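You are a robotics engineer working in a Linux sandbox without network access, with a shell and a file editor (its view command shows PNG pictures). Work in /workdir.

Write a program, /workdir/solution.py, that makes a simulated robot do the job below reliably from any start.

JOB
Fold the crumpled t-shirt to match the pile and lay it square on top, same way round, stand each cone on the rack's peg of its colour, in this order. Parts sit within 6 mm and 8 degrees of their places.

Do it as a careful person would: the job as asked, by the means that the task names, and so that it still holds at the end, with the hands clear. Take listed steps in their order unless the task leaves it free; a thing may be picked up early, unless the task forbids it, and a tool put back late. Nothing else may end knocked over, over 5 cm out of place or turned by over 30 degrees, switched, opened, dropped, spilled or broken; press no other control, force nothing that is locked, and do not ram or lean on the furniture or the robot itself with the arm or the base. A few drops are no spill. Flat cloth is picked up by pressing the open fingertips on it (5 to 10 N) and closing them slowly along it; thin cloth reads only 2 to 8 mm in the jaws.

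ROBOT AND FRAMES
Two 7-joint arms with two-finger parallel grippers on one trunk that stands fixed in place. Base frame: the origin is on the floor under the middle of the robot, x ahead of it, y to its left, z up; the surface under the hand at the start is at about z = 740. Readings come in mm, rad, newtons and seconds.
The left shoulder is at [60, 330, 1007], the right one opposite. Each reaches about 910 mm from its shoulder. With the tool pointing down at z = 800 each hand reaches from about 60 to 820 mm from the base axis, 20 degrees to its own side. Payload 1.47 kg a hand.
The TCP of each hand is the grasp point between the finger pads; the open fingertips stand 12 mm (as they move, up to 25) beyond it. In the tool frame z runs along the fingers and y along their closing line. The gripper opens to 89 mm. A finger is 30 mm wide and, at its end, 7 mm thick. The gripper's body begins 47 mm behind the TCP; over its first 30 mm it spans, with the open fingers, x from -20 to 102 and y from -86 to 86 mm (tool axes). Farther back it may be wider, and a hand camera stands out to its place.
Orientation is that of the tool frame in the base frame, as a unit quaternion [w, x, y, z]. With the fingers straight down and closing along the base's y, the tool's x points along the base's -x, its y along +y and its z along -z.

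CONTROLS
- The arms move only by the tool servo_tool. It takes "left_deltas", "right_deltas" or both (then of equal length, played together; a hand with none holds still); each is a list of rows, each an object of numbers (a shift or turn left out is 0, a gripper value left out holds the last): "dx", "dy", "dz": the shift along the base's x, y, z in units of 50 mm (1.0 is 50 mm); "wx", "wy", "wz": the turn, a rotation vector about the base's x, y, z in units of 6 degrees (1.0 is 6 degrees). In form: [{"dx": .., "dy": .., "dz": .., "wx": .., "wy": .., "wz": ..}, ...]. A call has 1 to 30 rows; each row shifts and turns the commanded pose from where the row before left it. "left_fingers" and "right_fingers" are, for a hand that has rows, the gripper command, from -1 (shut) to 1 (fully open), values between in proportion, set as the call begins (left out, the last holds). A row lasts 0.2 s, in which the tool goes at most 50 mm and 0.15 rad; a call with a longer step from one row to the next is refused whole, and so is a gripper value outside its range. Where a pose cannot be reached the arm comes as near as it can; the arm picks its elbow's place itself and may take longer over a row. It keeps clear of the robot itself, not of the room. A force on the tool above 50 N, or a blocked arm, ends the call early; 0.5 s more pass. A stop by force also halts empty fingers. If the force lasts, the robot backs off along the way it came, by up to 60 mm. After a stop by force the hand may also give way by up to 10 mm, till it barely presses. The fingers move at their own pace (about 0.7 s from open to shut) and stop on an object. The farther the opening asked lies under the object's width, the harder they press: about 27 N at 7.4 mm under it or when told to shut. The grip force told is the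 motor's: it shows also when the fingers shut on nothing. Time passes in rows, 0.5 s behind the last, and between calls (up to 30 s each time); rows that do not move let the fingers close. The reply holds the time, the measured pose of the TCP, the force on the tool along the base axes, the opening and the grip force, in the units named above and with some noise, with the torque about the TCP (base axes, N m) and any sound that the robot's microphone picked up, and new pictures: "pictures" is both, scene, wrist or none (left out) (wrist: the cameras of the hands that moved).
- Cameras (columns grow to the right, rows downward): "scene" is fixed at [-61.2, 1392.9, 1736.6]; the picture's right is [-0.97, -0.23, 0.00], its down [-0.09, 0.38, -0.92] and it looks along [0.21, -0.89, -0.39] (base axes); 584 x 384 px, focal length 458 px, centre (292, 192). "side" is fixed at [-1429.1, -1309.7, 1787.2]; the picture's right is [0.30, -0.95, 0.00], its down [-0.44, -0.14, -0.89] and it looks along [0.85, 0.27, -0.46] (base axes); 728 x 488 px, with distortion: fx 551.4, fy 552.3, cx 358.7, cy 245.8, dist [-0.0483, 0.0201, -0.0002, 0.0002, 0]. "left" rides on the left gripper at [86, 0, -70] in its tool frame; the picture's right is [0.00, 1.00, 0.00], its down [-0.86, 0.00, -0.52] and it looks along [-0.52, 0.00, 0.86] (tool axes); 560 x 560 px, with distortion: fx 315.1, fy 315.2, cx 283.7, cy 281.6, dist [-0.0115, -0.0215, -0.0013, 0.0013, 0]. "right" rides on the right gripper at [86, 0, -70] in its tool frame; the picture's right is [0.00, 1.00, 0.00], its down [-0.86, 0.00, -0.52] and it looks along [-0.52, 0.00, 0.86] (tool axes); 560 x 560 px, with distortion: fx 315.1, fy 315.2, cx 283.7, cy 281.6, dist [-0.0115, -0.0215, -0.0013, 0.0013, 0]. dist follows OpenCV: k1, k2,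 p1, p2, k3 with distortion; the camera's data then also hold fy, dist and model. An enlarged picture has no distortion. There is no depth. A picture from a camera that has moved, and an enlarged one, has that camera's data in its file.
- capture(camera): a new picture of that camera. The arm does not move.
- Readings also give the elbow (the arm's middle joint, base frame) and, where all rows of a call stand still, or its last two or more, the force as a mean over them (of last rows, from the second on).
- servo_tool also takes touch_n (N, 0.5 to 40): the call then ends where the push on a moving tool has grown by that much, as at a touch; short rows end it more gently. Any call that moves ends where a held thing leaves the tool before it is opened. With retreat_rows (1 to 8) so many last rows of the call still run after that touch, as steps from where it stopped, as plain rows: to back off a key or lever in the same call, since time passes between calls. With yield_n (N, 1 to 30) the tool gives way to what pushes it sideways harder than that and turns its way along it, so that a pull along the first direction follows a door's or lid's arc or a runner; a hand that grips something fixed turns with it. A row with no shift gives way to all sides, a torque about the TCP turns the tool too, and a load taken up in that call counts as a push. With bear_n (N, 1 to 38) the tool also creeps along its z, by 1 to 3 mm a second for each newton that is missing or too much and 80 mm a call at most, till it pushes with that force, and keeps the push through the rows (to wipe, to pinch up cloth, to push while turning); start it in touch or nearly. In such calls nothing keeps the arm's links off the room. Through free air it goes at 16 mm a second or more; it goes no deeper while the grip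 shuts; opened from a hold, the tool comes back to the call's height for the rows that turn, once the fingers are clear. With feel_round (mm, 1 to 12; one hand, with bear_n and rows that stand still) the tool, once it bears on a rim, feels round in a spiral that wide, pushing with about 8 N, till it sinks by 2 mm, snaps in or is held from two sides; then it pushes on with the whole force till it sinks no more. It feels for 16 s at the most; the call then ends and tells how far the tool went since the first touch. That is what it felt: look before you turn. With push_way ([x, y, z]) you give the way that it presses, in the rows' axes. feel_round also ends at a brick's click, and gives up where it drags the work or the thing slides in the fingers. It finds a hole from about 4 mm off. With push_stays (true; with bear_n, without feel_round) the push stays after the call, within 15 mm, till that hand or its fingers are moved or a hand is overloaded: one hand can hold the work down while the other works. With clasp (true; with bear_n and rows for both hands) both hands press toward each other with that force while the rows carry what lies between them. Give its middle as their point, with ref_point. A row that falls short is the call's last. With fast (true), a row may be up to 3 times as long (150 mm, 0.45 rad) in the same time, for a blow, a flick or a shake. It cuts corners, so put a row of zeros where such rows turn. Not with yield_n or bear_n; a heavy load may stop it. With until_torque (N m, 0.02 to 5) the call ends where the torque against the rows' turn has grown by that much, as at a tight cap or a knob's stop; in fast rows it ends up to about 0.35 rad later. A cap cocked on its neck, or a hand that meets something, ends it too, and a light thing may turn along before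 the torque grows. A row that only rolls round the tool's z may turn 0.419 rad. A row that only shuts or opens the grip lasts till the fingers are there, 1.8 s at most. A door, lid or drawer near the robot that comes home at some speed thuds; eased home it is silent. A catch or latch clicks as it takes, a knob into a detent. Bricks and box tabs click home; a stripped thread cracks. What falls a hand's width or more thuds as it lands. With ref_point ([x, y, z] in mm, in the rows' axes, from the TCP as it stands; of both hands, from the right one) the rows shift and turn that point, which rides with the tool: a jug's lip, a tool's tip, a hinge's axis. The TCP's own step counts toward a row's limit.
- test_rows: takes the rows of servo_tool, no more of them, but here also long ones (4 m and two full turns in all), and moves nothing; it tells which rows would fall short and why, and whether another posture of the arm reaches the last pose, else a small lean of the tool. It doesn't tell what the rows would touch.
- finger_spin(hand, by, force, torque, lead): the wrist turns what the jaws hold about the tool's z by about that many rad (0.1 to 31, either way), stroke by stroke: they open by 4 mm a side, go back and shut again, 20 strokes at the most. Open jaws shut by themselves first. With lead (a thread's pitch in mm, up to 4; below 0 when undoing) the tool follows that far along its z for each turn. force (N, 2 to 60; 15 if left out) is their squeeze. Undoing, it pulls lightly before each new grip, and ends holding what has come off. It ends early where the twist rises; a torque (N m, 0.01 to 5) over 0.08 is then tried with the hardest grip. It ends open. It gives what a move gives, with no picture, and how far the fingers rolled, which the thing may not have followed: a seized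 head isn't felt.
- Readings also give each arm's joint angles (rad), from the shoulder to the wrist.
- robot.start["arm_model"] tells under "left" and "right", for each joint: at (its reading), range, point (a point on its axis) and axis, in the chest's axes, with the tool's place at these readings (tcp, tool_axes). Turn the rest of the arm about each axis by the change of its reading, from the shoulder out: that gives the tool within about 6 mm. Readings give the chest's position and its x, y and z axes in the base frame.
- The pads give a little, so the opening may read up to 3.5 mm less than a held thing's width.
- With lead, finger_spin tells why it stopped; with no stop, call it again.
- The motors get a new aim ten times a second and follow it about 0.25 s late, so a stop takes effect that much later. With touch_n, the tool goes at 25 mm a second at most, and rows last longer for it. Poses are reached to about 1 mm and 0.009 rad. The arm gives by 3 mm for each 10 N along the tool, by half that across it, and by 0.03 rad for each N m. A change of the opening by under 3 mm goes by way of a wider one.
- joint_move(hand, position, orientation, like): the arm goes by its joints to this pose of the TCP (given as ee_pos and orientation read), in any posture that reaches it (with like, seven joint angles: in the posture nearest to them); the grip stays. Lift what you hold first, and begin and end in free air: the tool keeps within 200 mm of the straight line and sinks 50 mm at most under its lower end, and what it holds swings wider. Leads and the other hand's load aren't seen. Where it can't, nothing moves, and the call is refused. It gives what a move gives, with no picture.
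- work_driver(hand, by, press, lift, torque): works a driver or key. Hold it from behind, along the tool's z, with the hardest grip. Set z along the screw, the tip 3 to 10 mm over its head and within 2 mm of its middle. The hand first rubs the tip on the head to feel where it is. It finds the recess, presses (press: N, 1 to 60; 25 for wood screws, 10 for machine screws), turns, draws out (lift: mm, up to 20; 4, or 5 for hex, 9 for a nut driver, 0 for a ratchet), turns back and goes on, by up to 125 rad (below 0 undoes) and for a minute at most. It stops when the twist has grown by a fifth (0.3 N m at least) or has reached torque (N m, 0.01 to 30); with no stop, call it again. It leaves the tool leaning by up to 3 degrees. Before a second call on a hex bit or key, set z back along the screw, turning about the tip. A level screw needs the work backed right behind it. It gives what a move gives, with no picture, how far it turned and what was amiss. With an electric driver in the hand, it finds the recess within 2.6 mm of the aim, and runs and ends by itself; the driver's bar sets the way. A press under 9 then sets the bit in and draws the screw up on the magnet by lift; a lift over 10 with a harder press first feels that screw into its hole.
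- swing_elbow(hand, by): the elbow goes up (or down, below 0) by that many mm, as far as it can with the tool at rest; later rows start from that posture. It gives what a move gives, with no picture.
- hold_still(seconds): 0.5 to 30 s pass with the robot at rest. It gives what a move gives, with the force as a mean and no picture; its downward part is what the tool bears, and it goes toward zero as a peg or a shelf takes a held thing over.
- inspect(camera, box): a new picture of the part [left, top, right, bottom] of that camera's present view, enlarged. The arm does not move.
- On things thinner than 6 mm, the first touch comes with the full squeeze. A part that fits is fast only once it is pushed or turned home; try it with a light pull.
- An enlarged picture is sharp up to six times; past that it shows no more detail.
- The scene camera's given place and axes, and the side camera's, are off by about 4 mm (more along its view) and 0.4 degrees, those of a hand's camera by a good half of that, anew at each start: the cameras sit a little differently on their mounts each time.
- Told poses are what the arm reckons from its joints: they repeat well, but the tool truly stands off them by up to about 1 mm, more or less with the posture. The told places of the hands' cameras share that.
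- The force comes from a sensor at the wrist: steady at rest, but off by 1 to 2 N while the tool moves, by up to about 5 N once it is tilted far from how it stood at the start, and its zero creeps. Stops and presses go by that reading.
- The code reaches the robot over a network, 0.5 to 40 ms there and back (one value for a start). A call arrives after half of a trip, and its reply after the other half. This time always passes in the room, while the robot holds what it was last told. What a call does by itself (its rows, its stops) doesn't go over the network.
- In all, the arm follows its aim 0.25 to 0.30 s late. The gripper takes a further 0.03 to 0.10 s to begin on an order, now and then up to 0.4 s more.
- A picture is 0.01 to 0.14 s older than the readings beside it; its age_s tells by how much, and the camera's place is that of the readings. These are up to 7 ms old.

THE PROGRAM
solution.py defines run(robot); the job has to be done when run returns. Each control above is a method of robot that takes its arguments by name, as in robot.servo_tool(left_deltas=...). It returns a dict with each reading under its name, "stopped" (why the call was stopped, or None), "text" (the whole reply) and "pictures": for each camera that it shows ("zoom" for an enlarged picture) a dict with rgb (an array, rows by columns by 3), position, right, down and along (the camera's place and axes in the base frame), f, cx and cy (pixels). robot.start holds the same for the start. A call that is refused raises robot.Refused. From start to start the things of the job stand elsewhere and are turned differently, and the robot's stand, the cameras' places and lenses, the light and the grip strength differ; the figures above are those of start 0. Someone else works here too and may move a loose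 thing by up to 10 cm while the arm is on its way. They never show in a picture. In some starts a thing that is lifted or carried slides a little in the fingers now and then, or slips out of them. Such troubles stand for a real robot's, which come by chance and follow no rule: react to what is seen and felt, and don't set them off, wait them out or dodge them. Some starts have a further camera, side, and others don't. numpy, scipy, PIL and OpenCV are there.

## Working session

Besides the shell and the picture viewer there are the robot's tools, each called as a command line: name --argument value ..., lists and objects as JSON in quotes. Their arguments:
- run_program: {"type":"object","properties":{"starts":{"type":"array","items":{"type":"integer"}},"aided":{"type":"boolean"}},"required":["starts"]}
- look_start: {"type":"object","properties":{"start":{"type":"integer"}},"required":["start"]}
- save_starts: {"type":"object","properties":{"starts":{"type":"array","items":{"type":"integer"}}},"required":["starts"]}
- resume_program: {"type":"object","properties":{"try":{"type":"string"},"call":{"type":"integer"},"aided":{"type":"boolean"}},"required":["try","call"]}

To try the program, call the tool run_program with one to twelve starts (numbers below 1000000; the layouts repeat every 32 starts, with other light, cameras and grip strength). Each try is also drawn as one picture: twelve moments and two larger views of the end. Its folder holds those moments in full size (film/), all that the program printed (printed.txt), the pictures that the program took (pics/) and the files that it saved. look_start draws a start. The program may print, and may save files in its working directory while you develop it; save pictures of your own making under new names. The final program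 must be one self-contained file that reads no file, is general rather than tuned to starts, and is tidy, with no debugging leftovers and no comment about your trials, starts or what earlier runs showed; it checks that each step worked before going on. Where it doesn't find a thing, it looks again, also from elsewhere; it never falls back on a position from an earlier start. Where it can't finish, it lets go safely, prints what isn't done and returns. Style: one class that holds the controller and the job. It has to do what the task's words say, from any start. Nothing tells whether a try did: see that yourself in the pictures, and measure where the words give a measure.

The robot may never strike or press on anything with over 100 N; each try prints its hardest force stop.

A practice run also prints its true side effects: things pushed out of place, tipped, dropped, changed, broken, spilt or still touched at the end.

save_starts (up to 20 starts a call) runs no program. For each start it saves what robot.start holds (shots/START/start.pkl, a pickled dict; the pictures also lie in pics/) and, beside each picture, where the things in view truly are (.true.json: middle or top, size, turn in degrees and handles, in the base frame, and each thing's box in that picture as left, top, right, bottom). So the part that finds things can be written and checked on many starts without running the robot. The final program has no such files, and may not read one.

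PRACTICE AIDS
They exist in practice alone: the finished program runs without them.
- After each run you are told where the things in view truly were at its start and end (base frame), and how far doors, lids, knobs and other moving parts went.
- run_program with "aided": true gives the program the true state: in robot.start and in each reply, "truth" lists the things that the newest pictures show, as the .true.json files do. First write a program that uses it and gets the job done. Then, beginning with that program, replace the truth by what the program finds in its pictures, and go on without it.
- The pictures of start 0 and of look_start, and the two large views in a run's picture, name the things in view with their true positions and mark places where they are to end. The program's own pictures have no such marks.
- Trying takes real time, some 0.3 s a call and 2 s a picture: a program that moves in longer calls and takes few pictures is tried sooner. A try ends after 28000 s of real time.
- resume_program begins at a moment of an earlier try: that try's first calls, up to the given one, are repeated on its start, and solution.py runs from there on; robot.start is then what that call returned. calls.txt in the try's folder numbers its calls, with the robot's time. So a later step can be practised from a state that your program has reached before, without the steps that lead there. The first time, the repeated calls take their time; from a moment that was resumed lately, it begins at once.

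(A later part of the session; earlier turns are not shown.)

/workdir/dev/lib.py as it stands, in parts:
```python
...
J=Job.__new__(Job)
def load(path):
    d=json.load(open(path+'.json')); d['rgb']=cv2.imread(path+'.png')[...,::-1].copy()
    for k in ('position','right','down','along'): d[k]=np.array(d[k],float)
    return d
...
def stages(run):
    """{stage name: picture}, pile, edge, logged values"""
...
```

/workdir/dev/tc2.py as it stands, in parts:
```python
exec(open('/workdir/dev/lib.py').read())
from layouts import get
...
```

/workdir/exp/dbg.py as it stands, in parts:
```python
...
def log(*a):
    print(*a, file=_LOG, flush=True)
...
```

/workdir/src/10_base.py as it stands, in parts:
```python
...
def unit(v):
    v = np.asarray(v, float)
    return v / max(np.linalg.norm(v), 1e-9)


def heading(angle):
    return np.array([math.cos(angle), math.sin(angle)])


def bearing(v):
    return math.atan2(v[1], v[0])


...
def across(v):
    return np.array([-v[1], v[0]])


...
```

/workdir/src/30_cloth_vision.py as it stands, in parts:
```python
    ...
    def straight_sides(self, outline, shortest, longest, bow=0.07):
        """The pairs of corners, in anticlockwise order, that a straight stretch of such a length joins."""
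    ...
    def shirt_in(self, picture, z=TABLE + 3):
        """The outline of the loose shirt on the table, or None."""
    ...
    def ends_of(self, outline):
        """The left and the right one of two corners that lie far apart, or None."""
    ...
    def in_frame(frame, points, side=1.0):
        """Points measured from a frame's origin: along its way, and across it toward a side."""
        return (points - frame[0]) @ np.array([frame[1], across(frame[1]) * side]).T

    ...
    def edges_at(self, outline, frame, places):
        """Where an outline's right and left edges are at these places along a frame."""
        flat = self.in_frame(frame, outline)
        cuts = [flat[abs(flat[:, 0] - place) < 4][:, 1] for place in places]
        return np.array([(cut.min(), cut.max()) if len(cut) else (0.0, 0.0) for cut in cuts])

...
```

View /workdir/dev/v.jpg

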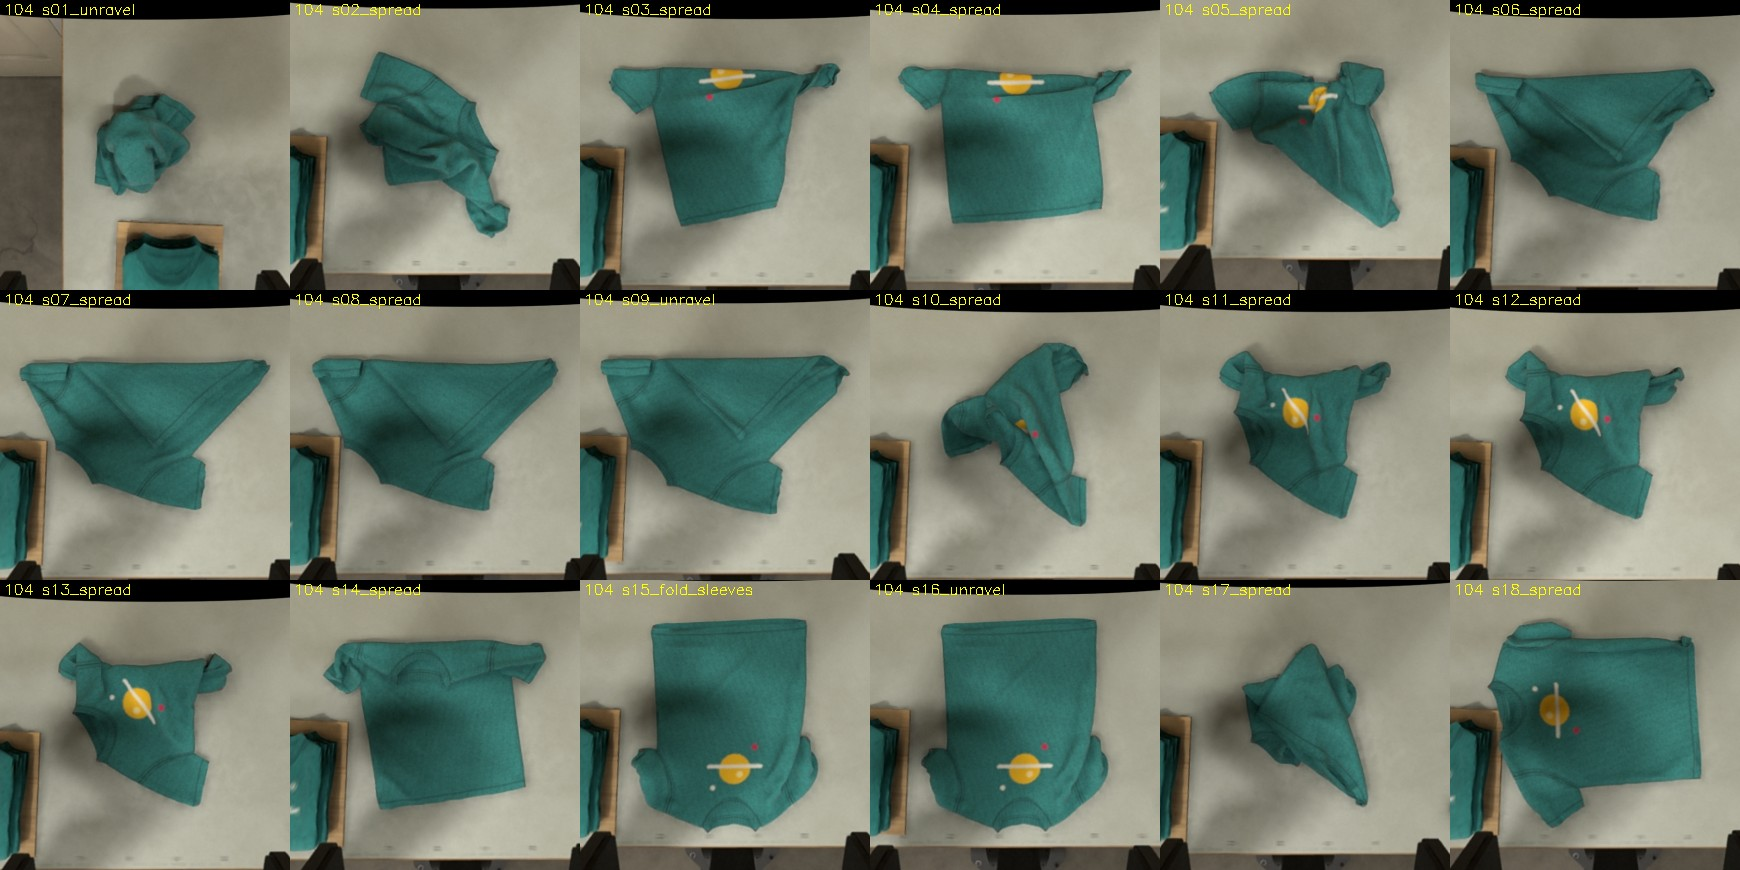

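```bash
cd /workdir; grep -E "^#(59|60) " runs/023_start104/log.txt | cut -c1-400; grep -n -i "force" runs/023_start104/printed.txt | head; grep -c STOP runs/02[23]_start*/log.txt | grep -v ":0"; grep -h STOP runs/0{19,22,23}_start*/log.txt | grep -v touch | sed 's/ J[-0-9.,]*//g' | cut -c1-200 | head -20; sed -n 58,64p runs/023_start104/calls.txt; C=6 python3 dev/grid.py 023_start113 290 's*'
```

```text
#59 se3 t108 | L 437,125,779 y276 l-0,0 w2.8 F-0,0,-0 J0.4,0.2,0.1 | R 465,-147,778 y-264 l0,0 w3.2 F-0,-0,-0 J-0.2,0.3,0.6  
#60 se30 t109 | L 342,130,801 y273 l1,-3 w2.8 F-0,0,-0 J0.4,-0.1,0.2 | R 358,-138,801 y-267 l1,3 w3.2 F0,-0,-0 J-0.2,-0.1,0.8 STOP stopped in row 4 (right hand): the force on the tool passed its limit at 50 N (the reading 
runs/022_start69/log.txt:1
runs/022_start72/log.txt:2
runs/022_start73/log.txt:4
runs/022_start75/log.txt:3
runs/022_start76/log.txt:3
runs/022_start77/log.txt:6
runs/022_start78/log.txt:3
runs/022_start81/log.txt:4
runs/022_start86/log.txt:3
runs/022_start88/log.txt:1
runs/022_start92/log.txt:1
runs/023_start101/log.txt:8
runs/023_start104/log.txt:6
runs/023_start105/log.txt:9
runs/023_start107/log.txt:6
runs/023_start108/log.txt:6
runs/023_start109/log.txt:10
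runs/023_start110/log.txt:8
runs/023_start113/log.txt:7
runs/023_start118/log.txt:6
runs/023_start120/log.txt:6
runs/023_start124/log.txt:9
runs/023_start126/log.txt:6
#101 se3 t218 | L 303,28,781 y271 l0,-14 w0.0 F-0,-0,-0 | R 315,-94,782 y-269 l-0,14 w2.4 F0,0,-0 STOP stopped in row 3 (left hand): the held thing left the tool; the commanded pose is now the  
#105 se3 t240 | L 304,237,782 y274 l1,-14 w0.0 F-0,-0,0 | R 312,116,780 y-266 l-1,14 w4.0 F0,-0,0 STOP stopped in row 3 (left hand): the held thing left the tool; the commanded pose is now the  
#29 se17 t35 | R 536,-269,800 y-180 l-0,-0 w32.0 F0,-0,-0 STOP stopped in row 14 (right hand): the force on the tool changed by as much as was asked; the 
#132 se19 t242 | L 434,351,843 y179 l0,0 w50.1 F-0,0,2 STOP stopped in row 19 (left hand): the force on the tool changed by as much as was asked; the  
#135 se20 t249 | L 485,350,843 y179 l0,-0 w50.1 F0,0,3 STOP stopped in row 20 (left hand): the force on the tool changed by as much as was asked; the  
#29 se17 t37 | R 540,-153,800 y-180 l0,0 w35.0 F0,0,0 STOP stopped in row 13 (right hand): the force on the tool changed by as much as was asked; the 
#45 se17 t62 | R 533,-712,803 y-180 l-0,0 w34.6 F1,0,-0 STOP stopped in row 13 (right hand): the force on the tool changed by as much as was asked; the 
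#63 se17 t89 | R 540,-153,803 y-180 l0,-0 w35.7 F0,-0,-0 STOP stopped in row 11 (right hand): the force on the tool changed by as much as was asked; the 
#80 se17 t117 | R 304,-795,802 y-180 l0,0 w35.7 F0,-0,-0 STOP stopped in row 13 (right hand): the force on the tool changed by as much as was asked; the 
#29 se17 t38 | R 658,-222,803 y-180 l-0,-0 w35.2 F0,-0,0 STOP stopped in row 13 (right hand): the force on the tool changed by as much as was asked; the 
#156 se20 t296 | L 325,473,842 y179 l-0,0 w49.6 F-0,0,3 STOP stopped in row 20 (left hand): the force on the tool changed by as much as was asked; the  
#159 se20 t304 | L 375,471,842 y179 l-0,0 w49.6 F-1,1,2 STOP stopped in row 20 (left hand): the force on the tool changed by as much as was asked; the  
#29 se17 t38 | R 686,-209,800 y-180 l0,-0 w31.4 F0,0,-0 STOP stopped in row 14 (right hand): the force on the tool changed by as much as was asked; the 
#158 se19 t304 | L 409,487,845 y178 l0,-0 w49.9 F1,-0,4 STOP stopped in row 19 (left hand): the force on the tool changed by as much as was asked; the  
#161 se19 t311 | L 460,484,841 y178 l-0,-0 w49.9 F0,-0,3 STOP stopped in row 19 (left hand): the force on the tool changed by as much as was asked; the  
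#29 se17 t44 | R 526,-212,786 y-173 l68,8 w35.1 F0,0,0 STOP stopped in row 13 (right hand): the force on the tool changed by as much as was asked; the 
#46 se17 t72 | R 452,-812,803 y-180 l-0,0 w33.1 F0,-1,-0 STOP stopped in row 13 (right hand): the force on the tool changed by as much as was asked; the 
#64 se17 t102 | R 540,-211,802 y-180 l-0,-0 w36.0 F-0,-0,-0 STOP stopped in row 12 (right hand): the force on the tool changed by as much as was asked; the 
#81 se17 t131 | R 315,-914,801 y-180 l-0,-0 w36.0 F-0,-1,-0 STOP stopped in row 13 (right hand): the force on the tool changed by as much as was asked; the 
#99 se17 t159 | R 509,-781,803 y-129 l0,0 w31.9 F0,-0,0 STOP stopped in row 13 (right hand): the force on the tool changed by as much as was asked; the 
58 106.6 s servo_tool
59 107.8 s servo_tool
60 109.1 s servo_tool
61 110.5 s servo_tool
62 111.7 s servo_tool
63 114.5 s servo_tool
64 120.1 s servo_tool
(870, 1740, 3)
```

View /workdir/dev/v.jpg

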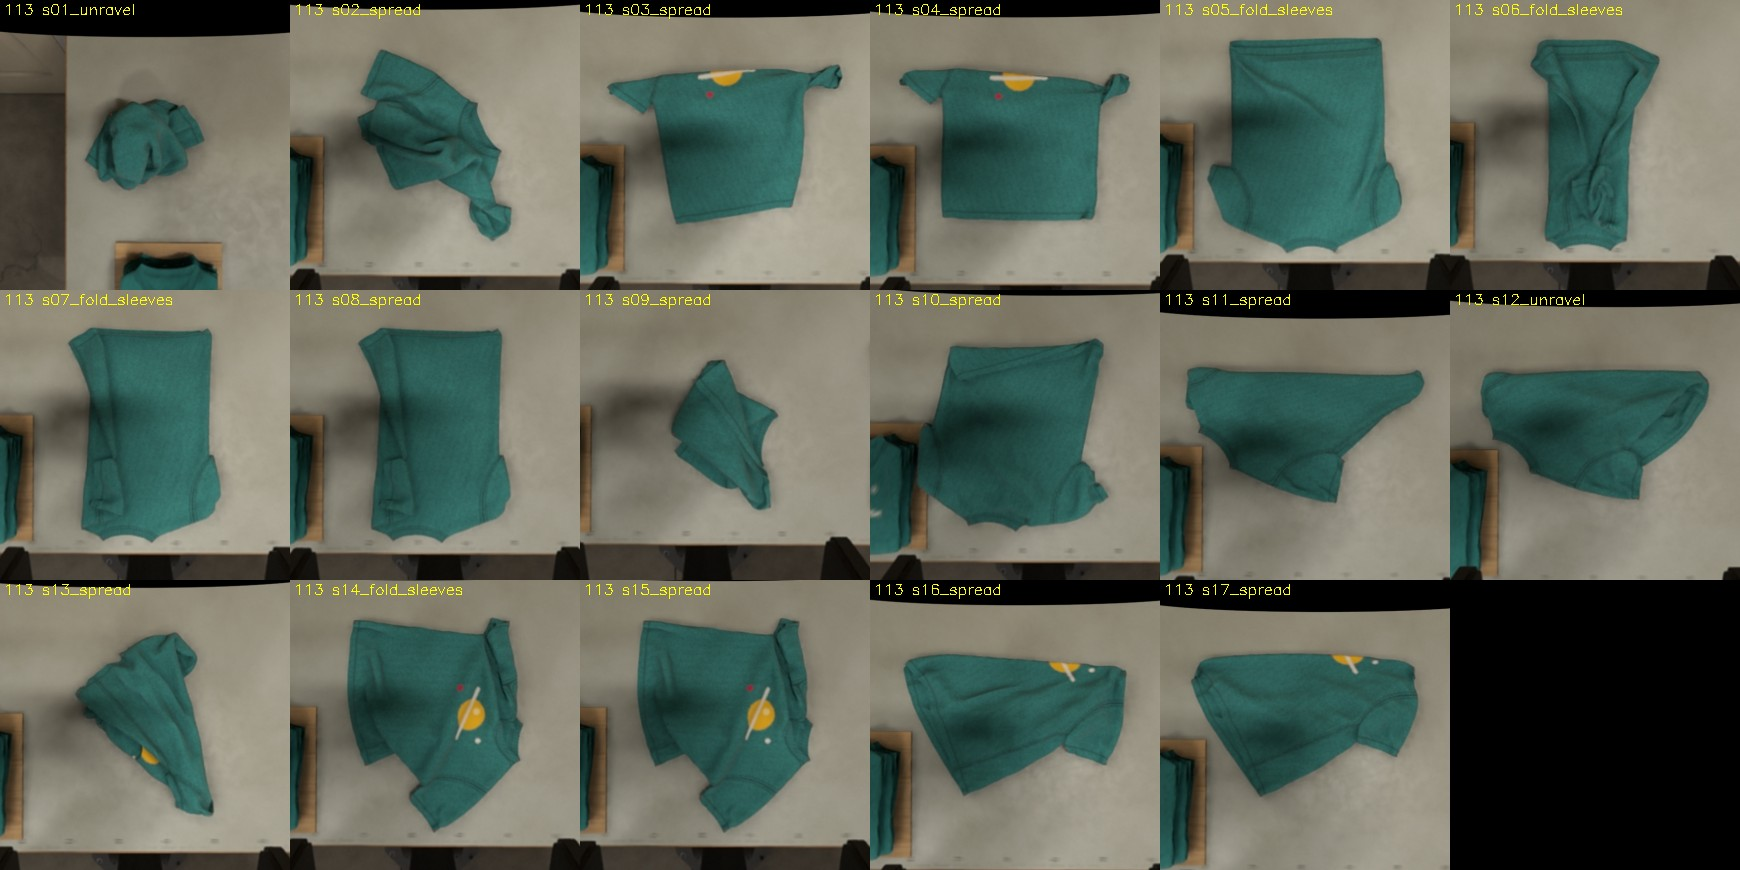

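```bash
cd /workdir; sed -n '/step spread t276/,/step spread t302/p' runs/023_start113/log.txt | sed 's/ J[-0-9.,]*//g' | cut -c1-200; sed -n '/step fold_up t236/,/step fold_up t257/p' runs/023_start101/log.txt | sed 's/ J[-0-9.,]*//g' | cut -c1-200; cat dev/lib.py; grep -h "left the tool" runs/02[23]_start*/log.txt | sed 's/ J[-0-9.,]*//g' | cut -c1-150
```

```text
-- step spread t276 {'spread': 4, 'fold_sleeves': 2, 'fold_up': 1}
#144 se1 t278 | L 514,11,1191 y180 l15,0 w88.4 F-0,0,0  
#145 ca0 t278  
== s08_spread {'centre': [535.0, 23.0, 746.0], 'lies_open': 0.73, 'top_z': 770.0}
#146 se8 t280 | L 362,127,994 y211 l0,-0 w88.4 F-0,0,1 | R 742,-108,997 y-121 l10,7 w16.7 F0,-2,0  
#147 se6 t282 | L 362,126,769 y211 l-0,0 w24.1 F-0,1,4 | R 748,-105,769 y-121 l3,5 w24.1 F-0,-1,2  
#148 se2 t283 | L 363,126,768 y211 l0,0 w24.5 F-1,0,6 | R 748,-105,768 y-122 l3,5 w24.1 F-1,-2,6  
#149 se1 t284 | L 363,126,768 y211 l-0,-0 w1.4 F0,-0,5 | R 748,-104,768 y-121 l3,5 w3.7 F-2,0,7  
#150 se3 t285 | L 362,126,780 y211 l-0,0 w1.4 F0,0,0 | R 748,-106,778 y-121 l3,5 w3.7 F-0,-1,-0  
#151 se19 t289 | L 319,200,1130 y180 l0,-17 w0.7 F0,-0,0 | R 318,-219,1129 y-180 l-0,17 w3.7 F0,-0,-0  
#152 se2 t291 | L 319,200,1130 y180 l0,-17 w39.4 F0,0,0  
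#153 se9 t294 | L 301,620,1100 y214 l0,-0 w39.4 F0,0,0  
#154 se21 t299 | R 408,-99,771 y-180 l0,0 w3.7 F0,-0,1  
#155 se1 t300 | R 408,-99,771 y-180 l0,0 w15.6 F0,-1,-0  
#156 se7 t302 | R 385,-112,941 y-180 l0,0 w15.6 F0,-0,-1  
== TROUBLE the cloth got away
-- step spread t302 {'spread': 5, 'fold_sleeves': 2, 'fold_up': 1}
-- step fold_up t236 {'spread': 4, 'fold_sleeves': 1, 'fold_up': 1}
#123 se9 t238 | R 299,-620,1100 y-214 l0,0 w31.9 F0,1,0  
#124 se7 t241 | L 516,71,1189 y180 l15,0 w88.7 F0,-1,-0 | R 300,-620,1100 y-214 l-0,-1 w31.9 F0,0,-0  
#125 ca0 t241  
== s07_fold_up {'centre': [530.0, 71.0, 750.0], 'lies_open': 0.49, 'top_z': 781.0}
strip [[-83.0, -81.0, -76.0, -75.0, -83.0, -96.0, -109.0, -118.0], [84.0, 82.0, 79.0, 76.0, 75.0, 85.0, 123.0, 111.0]] [[373.0, 134.0], [401.0, 118.0]]
#126 se4 t242 | L 697,190,998 y181 l0,-0 w88.7 F0,-1,2  
#127 se6 t244 | L 697,188,768 y181 l0,0 w23.6 F-0,-0,2  
#128 se2 t245 | L 697,189,767 y181 l0,-0 w23.6 F-1,-1,7  
#129 se1 t246 | L 698,188,767 y181 l0,0 w1.6 F-1,-0,7  
#130 se3 t248 | L 697,188,777 y181 l0,0 w1.6 F0,-1,0  
#131 se7 t250 | L 730,110,774 y181 l16,35 w0.3 F0,-1,0  
#132 se2 t251 | L 731,110,776 y181 l16,35 w40.0 F1,-1,2  
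#133 se3 t253 | L 730,111,906 y181 l17,35 w39.7 F-0,-0,0  
#134 se15 t257 | L 299,619,1100 y215 l0,0 w39.7 F0,-0,0  
== TROUBLE the cloth got away
-- step fold_up t257 {'spread': 4, 'fold_sleeves': 1, 'fold_up': 2}
import glob,pickle,json,cv2,numpy as np,math,sys
sys.path.insert(0,'/workdir/dev')
exec(compile(''.join(open(f).read() for f in sorted(glob.glob('/workdir/src/[0-8]*.py'))),'src','exec'))
J=Job.__new__(Job)
def load(path):
    d=json.load(open(path+'.json')); d['rgb']=cv2.imread(path+'.png')[...,::-1].copy()
    for k in ('position','right','down','along'): d[k]=np.array(d[k],float)
    return d
def show(ims,cols,size=None,name='v'):
    if size: ims=[cv2.resize(i,(size,size*i.shape[0]//i.shape[1]),interpolation=cv2.INTER_AREA if size<i.shape[1] else cv2.INTER_CUBIC) for i in ims]
    ims=list(ims)+[np.zeros_like(ims[0])]*(-len(ims)%cols)
    cv2.imwrite(f'/workdir/dev/{name}.jpg',np.vstack([np.hstack(ims[i:i+cols]) for i in range(0,len(ims),cols)])[...,::-1],[1,92])
import re,os
def stages(run):
    """{stage name: picture}, pile, edge, logged values"""
    files=sorted(f[:-5] for f in glob.glob(run+'/pics/*.json') if not os.path.basename(f).startswith('000') and 'true' not in f)
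    k=-1; out={}; info={}
    for l in open(run+'/log.txt'):
        if re.match(r'#\d+ ca0',l): k+=1
        elif l.startswith('== ') and not l.startswith('== TROUBLE'):
            n=l.split()[1]; out[n]=load(files[k]); info[n]=l
            if n=='g_pack': out['pile_before']=load(files[k-1])
        elif l.startswith(('pile ','frame ','pack ')):
            info[l.split()[0]]=[float(x) for x in re.findall(r'-?\d+\.?\d*(?:e-?\d+)?',l)]
    j=Job.__new__(Job); p=info['pile']; j.pile=(np.array(p[:2]),np.array(p[2:4])); j.edge,j.lane=p[4:6]
    return j,out,info
#142 se3 t268 | L 312,105,781 y271 l0,-14 w0.0 F-0,-1,-0 | R 315,-19,784 y-270 l0,15 w4.0 F0,0,0 STOP stopped in row 3 (left hand): the held thing lef
```

```bash
cd /workdir; python3 - <<'E'
import glob,re,collections
D=collections.defaultdict(list)
for f in sorted(glob.glob('runs/023_start*/log.txt')):
    L=open(f).read().split('\n'); st=None
    for i,l in enumerate(L):
        if l.startswith('-- step'): st=l.split()[2]
        if l.startswith('shirt_done'): break
        if st and ' se3 ' in l and ' se1 ' in L[i-1] and ' se2 ' in L[i-2]:
            ws=re.findall(r'\| (\w) \S+ \S+ \S+ w([-\d.]+)',l)
            for h,w in ws: D[st,len(ws),h].append(float(w))
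for k,v in D.items(): print(k,sorted(v))
E
```

```text
('unravel', 1, 'L') [2.0, 2.0, 2.0, 2.0, 2.0, 2.4, 2.4, 2.5, 2.7, 2.7, 2.8, 2.8, 2.8, 3.2, 3.6, 3.6, 3.6, 4.0, 4.8]
('spread', 2, 'L') [0.9, 1.4, 1.5, 1.7, 1.9, 1.9, 1.9, 1.9, 2.0, 2.0, 2.0, 2.0, 2.0, 2.0, 2.0, 2.0, 2.0, 2.0, 2.1, 2.2, 2.4, 2.4, 2.4, 2.4, 2.4, 2.4, 2.4, 2.4, 2.4, 2.4, 2.4, 2.4, 2.5, 2.5, 2.5, 2.5, 2.6, 2.7, 2.7, 2.8, 2.8, 2.8, 2.8, 2.8, 3.1, 3.2, 3.2, 3.6, 3.6, 3.6, 3.6, 3.6, 3.6, 3.6, 3.6, 3.7, 4.0, 4.0, 4.0, 4.0, 4.1, 4.8, 5.7, 6.0]
('spread', 2, 'R') [0.0, 1.6, 2.0, 2.0, 2.1, 2.4, 2.4, 2.4, 2.4, 2.4, 2.5, 2.5, 2.6, 2.6, 2.7, 2.7, 2.7, 2.7, 2.8, 2.8, 2.8, 2.8, 2.8, 2.8, 2.9, 2.9, 3.1, 3.1, 3.2, 3.2, 3.2, 3.2, 3.2, 3.2, 3.2, 3.2, 3.3, 3.3, 3.5, 3.6, 3.6, 3.6, 3.6, 3.7, 3.7, 3.7, 3.7, 4.0, 4.0, 4.1, 4.1, 4.4, 4.5, 4.8, 4.8, 4.8, 4.8, 4.8, 4.8, 5.2, 5.9, 6.1, 6.8, 7.2]
('fold_sleeves', 1, 'L') [2.7, 3.2, 3.2, 3.6, 3.7, 4.4, 4.5, 4.8, 5.6, 6.1]
('fold_sleeves', 1, 'R') [1.7, 2.2, 2.4, 2.8, 3.2, 3.9, 4.1, 4.5, 4.8, 5.9]
('fold_up', 1, 'L') [0.0, 1.4, 1.6, 1.9, 2.0, 2.0, 2.4, 2.5, 2.5, 2.9, 3.1, 3.2, 3.6, 4.0, 6.0]
('fold_up', 1, 'R') [2.5, 2.7, 2.8, 3.6, 3.6, 4.0, 4.3, 4.3, 4.4, 4.8]
('fold_up', 2, 'L') [0.0, 0.3, 2.3, 2.5, 2.5, 2.5, 2.9, 3.6, 3.6]
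('fold_up', 2, 'R') [2.4, 2.5, 3.1, 3.2, 3.3, 3.5, 3.6, 4.0, 4.0]
('stack', 2, 'L') [6.3, 7.1, 7.2, 7.2, 7.3, 7.5, 7.6, 7.6, 8.4]
('stack', 2, 'R') [7.2, 7.2, 7.2, 7.5, 7.6, 7.9, 8.1, 8.4, 8.4]
('fold_sleeves', 2, 'L') [3.1]
('fold_sleeves', 2, 'R') [2.7]
('spread', 1, 'R') [2.0]
('spread', 1, 'L') [1.5]
```

```bash
cd /workdir; cat > /tmp/t1.py <<'E'
exec(open('/workdir/dev/lib.py').read())
import pickle
S=[]
for run in sorted(glob.glob('/workdir/runs/02[23]_start*')):
    try: j,P,I=stages(run)
    except Exception as e: print(run,e); continue
    for n,p in P.items():
        if 'spread' in n or 'unravel' in n or 'fold_sleeves' in n or n[:2] in ('a_','b_','c_','d_'):
            o=j.shirt_in(p)
            if o is not None: S.append((run[-12:].replace('_start',':').split('/')[-1],n,j.pile,j.edge,j.lane,p,o))
pickle.dump(S,open('/tmp/states.pkl','wb')); print(len(S), collections.Counter(s[1].split('_',1)[1] for s in S))
E
python3 /tmp/t1.py; ls runs/022_start72
```

```text
141 Counter({'spread': 67, 'unravel': 19, 'fold_sleeves': 15, 'drag': 12, 'lay1': 12, 'lay2': 12, 'lay1b': 3, 'lay1bb': 1})
b_drag.png
c_lay1.png
calls.txt
d_lay2.png
e_half.png
f_sides.png
film
film.png
g_pack.png
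h_pile.png
i_side.png
k_pat.png
l_side.png
log.txt
pics
printed.txt
solution.py
```

```bash
cd /workdir; cat > /tmp/t2.py <<'E'
exec(open('/workdir/dev/lib.py').read())
S=pickle.load(open('/tmp/states.pkl','rb'))
for run,n,pile,edge,lane,p,o in S:
    if 'unravel' in n and n.startswith('s01'): continue
    s=''
    for a,b in J.straight_sides(o,275,325):
        fr=(a+b)/2,across(unit(b-a)); e=J.edges_at(o,fr,[50.,100.])
        s+=' hem[%.0f° L%.0f %s d%.0f]'%(np.degrees(bearing(fr[1])),np.linalg.norm(a-b),e.round().astype(int).ravel().tolist(),J.in_frame(fr,o)[:,0].max())
    en=J.ends_of(o); far=o[:,0].max()
    if en: s+=' ends %.0f,%.0f w%s'%(far-en[0][0],far-en[1][0],np.ptp(J.edges_at(o,(np.array([far,0]),heading(np.pi)),[180.,220.,260.]),axis=1).round().astype(int).tolist())
    if 'drag' in n or n=='s02_spread' or 'lay2' in n:
        if 'hem' not in s or 'lay2' in n: continue
    print(run,n[:8],s)
E
python3 /tmp/t2.py
```

```text
022:69 c_lay1  hem[9° L313 [-159, 160, -160, 157] d305] ends 49,40 w[317, 319, 321]
022:72 c_lay1  hem[13° L300 [-157, 152, -162, 148] d307] ends 44,45 w[312, 309, 281]
022:73 c_lay1  hem[9° L307 [-157, 159, -160, 159] d329] ends 42,56 w[324, 322, 321]
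022:75 c_lay1  hem[12° L303 [-156, 156, -158, 153] d326] ends 36,51 w[317, 317, 314]
022:76 c_lay1  ends 28,65 w[275, 265, 252]
022:76 c_lay1b  hem[3° L305 [-160, 158, -161, 157] d323] ends 30,52 w[318, 318, 318]
022:77 c_lay1  hem[13° L300 [-153, 155, -154, 154] d311] ends 51,55 w[317, 317, 300]
022:78 c_lay1  hem[6° L307 [-157, 159, -159, 158] d310] ends 44,43 w[319, 319, 318]
022:81 c_lay1  hem[9° L303 [-161, 158, -162, 158] d315] ends 37,34 w[324, 323, 319]
022:86 c_lay1  ends 14,84 w[302, 287, 276]
022:86 c_lay1b  hem[7° L305 [-161, 158, -163, 158] d335] ends 57,27 w[323, 323, 322]
022:88 c_lay1  hem[9° L303 [-154, 157, -157, 156] d303] ends 45,77 w[316, 313, 314]
022:92 c_lay1  hem[13° L307 [-156, 159, -156, 156] d332] ends 25,44 w[320, 318, 319]
022:94 c_lay1  hem[-175° L282 [-100, 326, -46, 241] d284] ends 32,43 w[271, 258, 249]
022:94 c_lay1b  hem[-178° L275 [-300, 88, -255, 44] d284] ends 19,35 w[298, 290, 282]
022:94 c_lay1bb  hem[1° L308 [-159, 159, -161, 159] d307] ends 14,27 w[320, 319, 318]
023:101 s03_spre  ends 0,298 w[118, 95, 67]
023:101 s04_spre  hem[-174° L309 [-187, 121, -209, 135] d381] hem[-172° L296 [-183, 122, -209, 133] d388] ends 258,37 w[376, 394, 403]
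023:101 s05_spre  hem[-176° L278 [-109, 323, -48, 271] d287] hem[6° L313 [-160, 157, -163, 155] d307] ends 26,9 w[319, 317, 319]
023:101 s06_fold  hem[179° L320 [-159, 161, -156, 163] d429] hem[-178° L308 [-155, 165, -154, 165] d435] ends 11,298 w[321, 321, 359]
023:104 s03_spre  ends 38,48 w[252, 242, 226]
023:104 s04_spre  hem[6° L304 [-161, 156, -161, 155] d329] ends 25,58 w[318, 318, 317]
023:104 s05_spre  ends 63,338 w[214, 182, 142]
023:104 s06_spre  ends 10,46 w[295, 257, 230]
023:104 s07_spre  ends 20,15 w[296, 255, 201]
023:104 s08_spre  ends 14,1 w[302, 255, 214]
023:104 s09_unra  ends 12,35 w[317, 248, 234]
023:104 s10_spre  ends 233,62 w[259, 262, 131]
023:104 s11_spre  ends 54,46 w[205, 197, 183]
023:104 s12_spre  ends 53,79 w[218, 203, 200]
023:104 s13_spre  ends 0,331 w[220, 202, 194]
023:104 s14_spre  hem[9° L299 [-153, 152, -153, 152] d347] ends 71,87 w[310, 308, 308]
023:104 s15_fold  hem[-178° L313 [-158, 156, -156, 154] d427] ends 299,5 w[304, 299, 314]
023:104 s16_unra  hem[-178° L312 [-158, 155, -157, 154] d427] ends 298,5 w[305, 298, 315]
023:104 s17_spre  ends 88,330 w[204, 189, 102]
023:104 s18_spre  hem[96° L292 [-147, 145, -154, 143] d411] ends 30,320 w[410, 404, 413]
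023:105 s03_spre  hem[7° L304 [-156, 158, -157, 158] d312] ends 20,48 w[318, 316, 314]
023:105 s04_fold  hem[179° L305 [-149, 163, -149, 164] d429] ends 274,10 w[313, 317, 356]
023:107 s02_spre  hem[98° L291 [-199, 66, -245, 28] d248] ends 0,407 w[235, 213, 194]
023:107 s03_spre  ends 28,49 w[283, 273, 265]
023:107 s04_spre  ends 23,49 w[296, 292, 287]
023:107 s05_spre  ends 49,18 w[304, 299, 294]
023:107 s06_spre  hem[6° L307 [-157, 158, -154, 157] d313] ends 17,50 w[312, 316, 317]
023:107 s07_fold  hem[178° L315 [-159, 158, -159, 159] d436] ends 4,376 w[318, 316, 357]
023:108 s03_spre  hem[13° L304 [-156, 156, -158, 153] d310] ends 38,32 w[318, 318, 288]
023:108 s04_fold  hem[-179° L312 [-157, 160, -157, 159] d434] ends 8,288 w[317, 319, 330]
023:109 s03_spre  hem[9° L303 [-157, 157, -159, 157] d310] ends 43,49 w[321, 318, 316]
023:109 s04_fold  hem[-179° L316 [-157, 160, -158, 159] d435] ends 443,7 w[314, 315, 319]
023:110 s03_spre  ends 45,52 w[296, 282, 266]
023:110 s04_spre  hem[2° L307 [-157, 158, -157, 156] d308] ends 12,28 w[313, 313, 315]
023:110 s05_fold  hem[-180° L313 [-155, 165, -155, 163] d432] ends 7,438 w[318, 318, 365]
023:113 s03_spre  ends 43,43 w[288, 276, 260]
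023:113 s04_spre  hem[-1° L303 [-162, 156, -161, 156] d304] ends 28,46 w[318, 318, 318]
023:113 s05_fold  hem[-179° L302 [-151, 159, -150, 160] d434] ends 290,1 w[311, 310, 369]
023:113 s06_fold  ends 411,37 w[168, 164, 162]
023:113 s07_fold  ends 411,2 w[244, 245, 254]
023:113 s08_spre  ends 410,2 w[243, 245, 253]
023:113 s09_spre  ends 1,300 w[174, 143, 99]
023:113 s10_spre  hem[-179° L311 [-168, 145, -180, 136] d378] hem[-177° L298 [-163, 152, -178, 141] d383] ends 309,11 w[339, 331, 342]
023:113 s11_spre  ends 7,7 w[243, 196, 93]
023:113 s12_unra  ends 9,4 w[276, 203, 71]
023:113 s13_spre  hem[-49° L313 [-213, 160, -126, 148] d235] ends 41,373 w[202, 185, 135]
023:113 s14_fold  hem[94° L282 [-129, 186, -129, 229] d341] ends 7,291 w[344, 349, 331]
023:113 s15_spre  hem[95° L283 [-127, 187, -128, 230] d340] ends 6,290 w[344, 348, 330]
023:113 s16_spre  hem[180° L289 [-144, 304, -127, 300] d272] ends 15,36 w[383, 339, 90]
023:113 s17_spre  ends 56,28 w[378, 197, 98]
023:118 s02_spre  hem[103° L284 [-198, 105, -245, 26] d246] ends 0,383 w[252, 217, 225]
023:118 s03_spre  hem[9° L291 [-150, 151, -159, 150] d324] ends 22,64 w[311, 305, 301]
023:118 s04_fold  hem[-179° L308 [-154, 159, -152, 161] d428] ends 21,443 w[312, 313, 336]
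023:118 s05_spre  hem[-179° L307 [-154, 159, -152, 161] d429] ends 20,443 w[313, 312, 336]
023:118 s06_fold  hem[-179° L310 [-153, 163, -153, 163] d432] ends 8,256 w[317, 317, 357]
023:120 s03_spre  ends 49,62 w[265, 253, 245]
023:120 s04_spre  hem[1° L303 [-159, 156, -161, 153] d297] ends 20,28 w[314, 314, 314]
023:120 s05_spre  ends 0,289 w[138, 121, 136]
023:120 s06_spre  ends 1,297 w[194, 165, 57]
023:120 s07_spre  ends 0,292 w[234, 205, 121]
023:120 s08_spre  ends 1,302 w[232, 205, 60]
023:120 s09_unra  hem[97° L313 [-165, 109, -139, 60] d193] hem[94° L319 [-166, 92, -137, 51] d189] ends 85,328 w[191, 118, 73]
023:120 s10_spre 
023:120 s11_unra 
023:120 s12_spre  hem[107° L311 [-184, 101, -170, 23] d176] hem[-37° L300 [-110, 168, -36, 179] d182] ends 30,310 w[151, 115, 79]
023:120 s13_spre 
023:120 s14_unra  ends 0,277 w[152, 132, 106]
023:120 s15_spre 
023:120 s16_unra 
023:120 s17_spre  ends 15,333 w[197, 173, 116]
023:120 s18_spre  ends 0,304 w[139, 98, 75]
023:124 s03_spre  ends 52,65 w[274, 271, 262]
023:124 s04_spre  ends 38,45 w[293, 286, 275]
023:124 s05_spre  hem[3° L304 [-158, 156, -159, 155] d306] ends 2,285 w[315, 314, 314]
023:124 s06_fold  hem[179° L313 [-151, 156, -150, 158] d424] hem[-179° L301 [-147, 160, -149, 159] d431] ends 11,366 w[312, 312, 319]
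023:126 s03_spre  ends 17,54 w[278, 265, 251]
023:126 s04_spre  ends 63,57 w[308, 296, 278]
023:126 s05_spre  hem[10° L297 [-159, 154, -163, 153] d306] ends 23,52 w[319, 314, 308]
023:126 s06_fold  hem[-178° L302 [-153, 164, -155, 162] d429] ends 298,2 w[316, 316, 362]
```

```bash
cd /workdir; C=8 python3 dev/grid.py 023_start120,023_start101 220 's*_spread' 's*unravel'
```

```text
(1100, 1760, 3)
```

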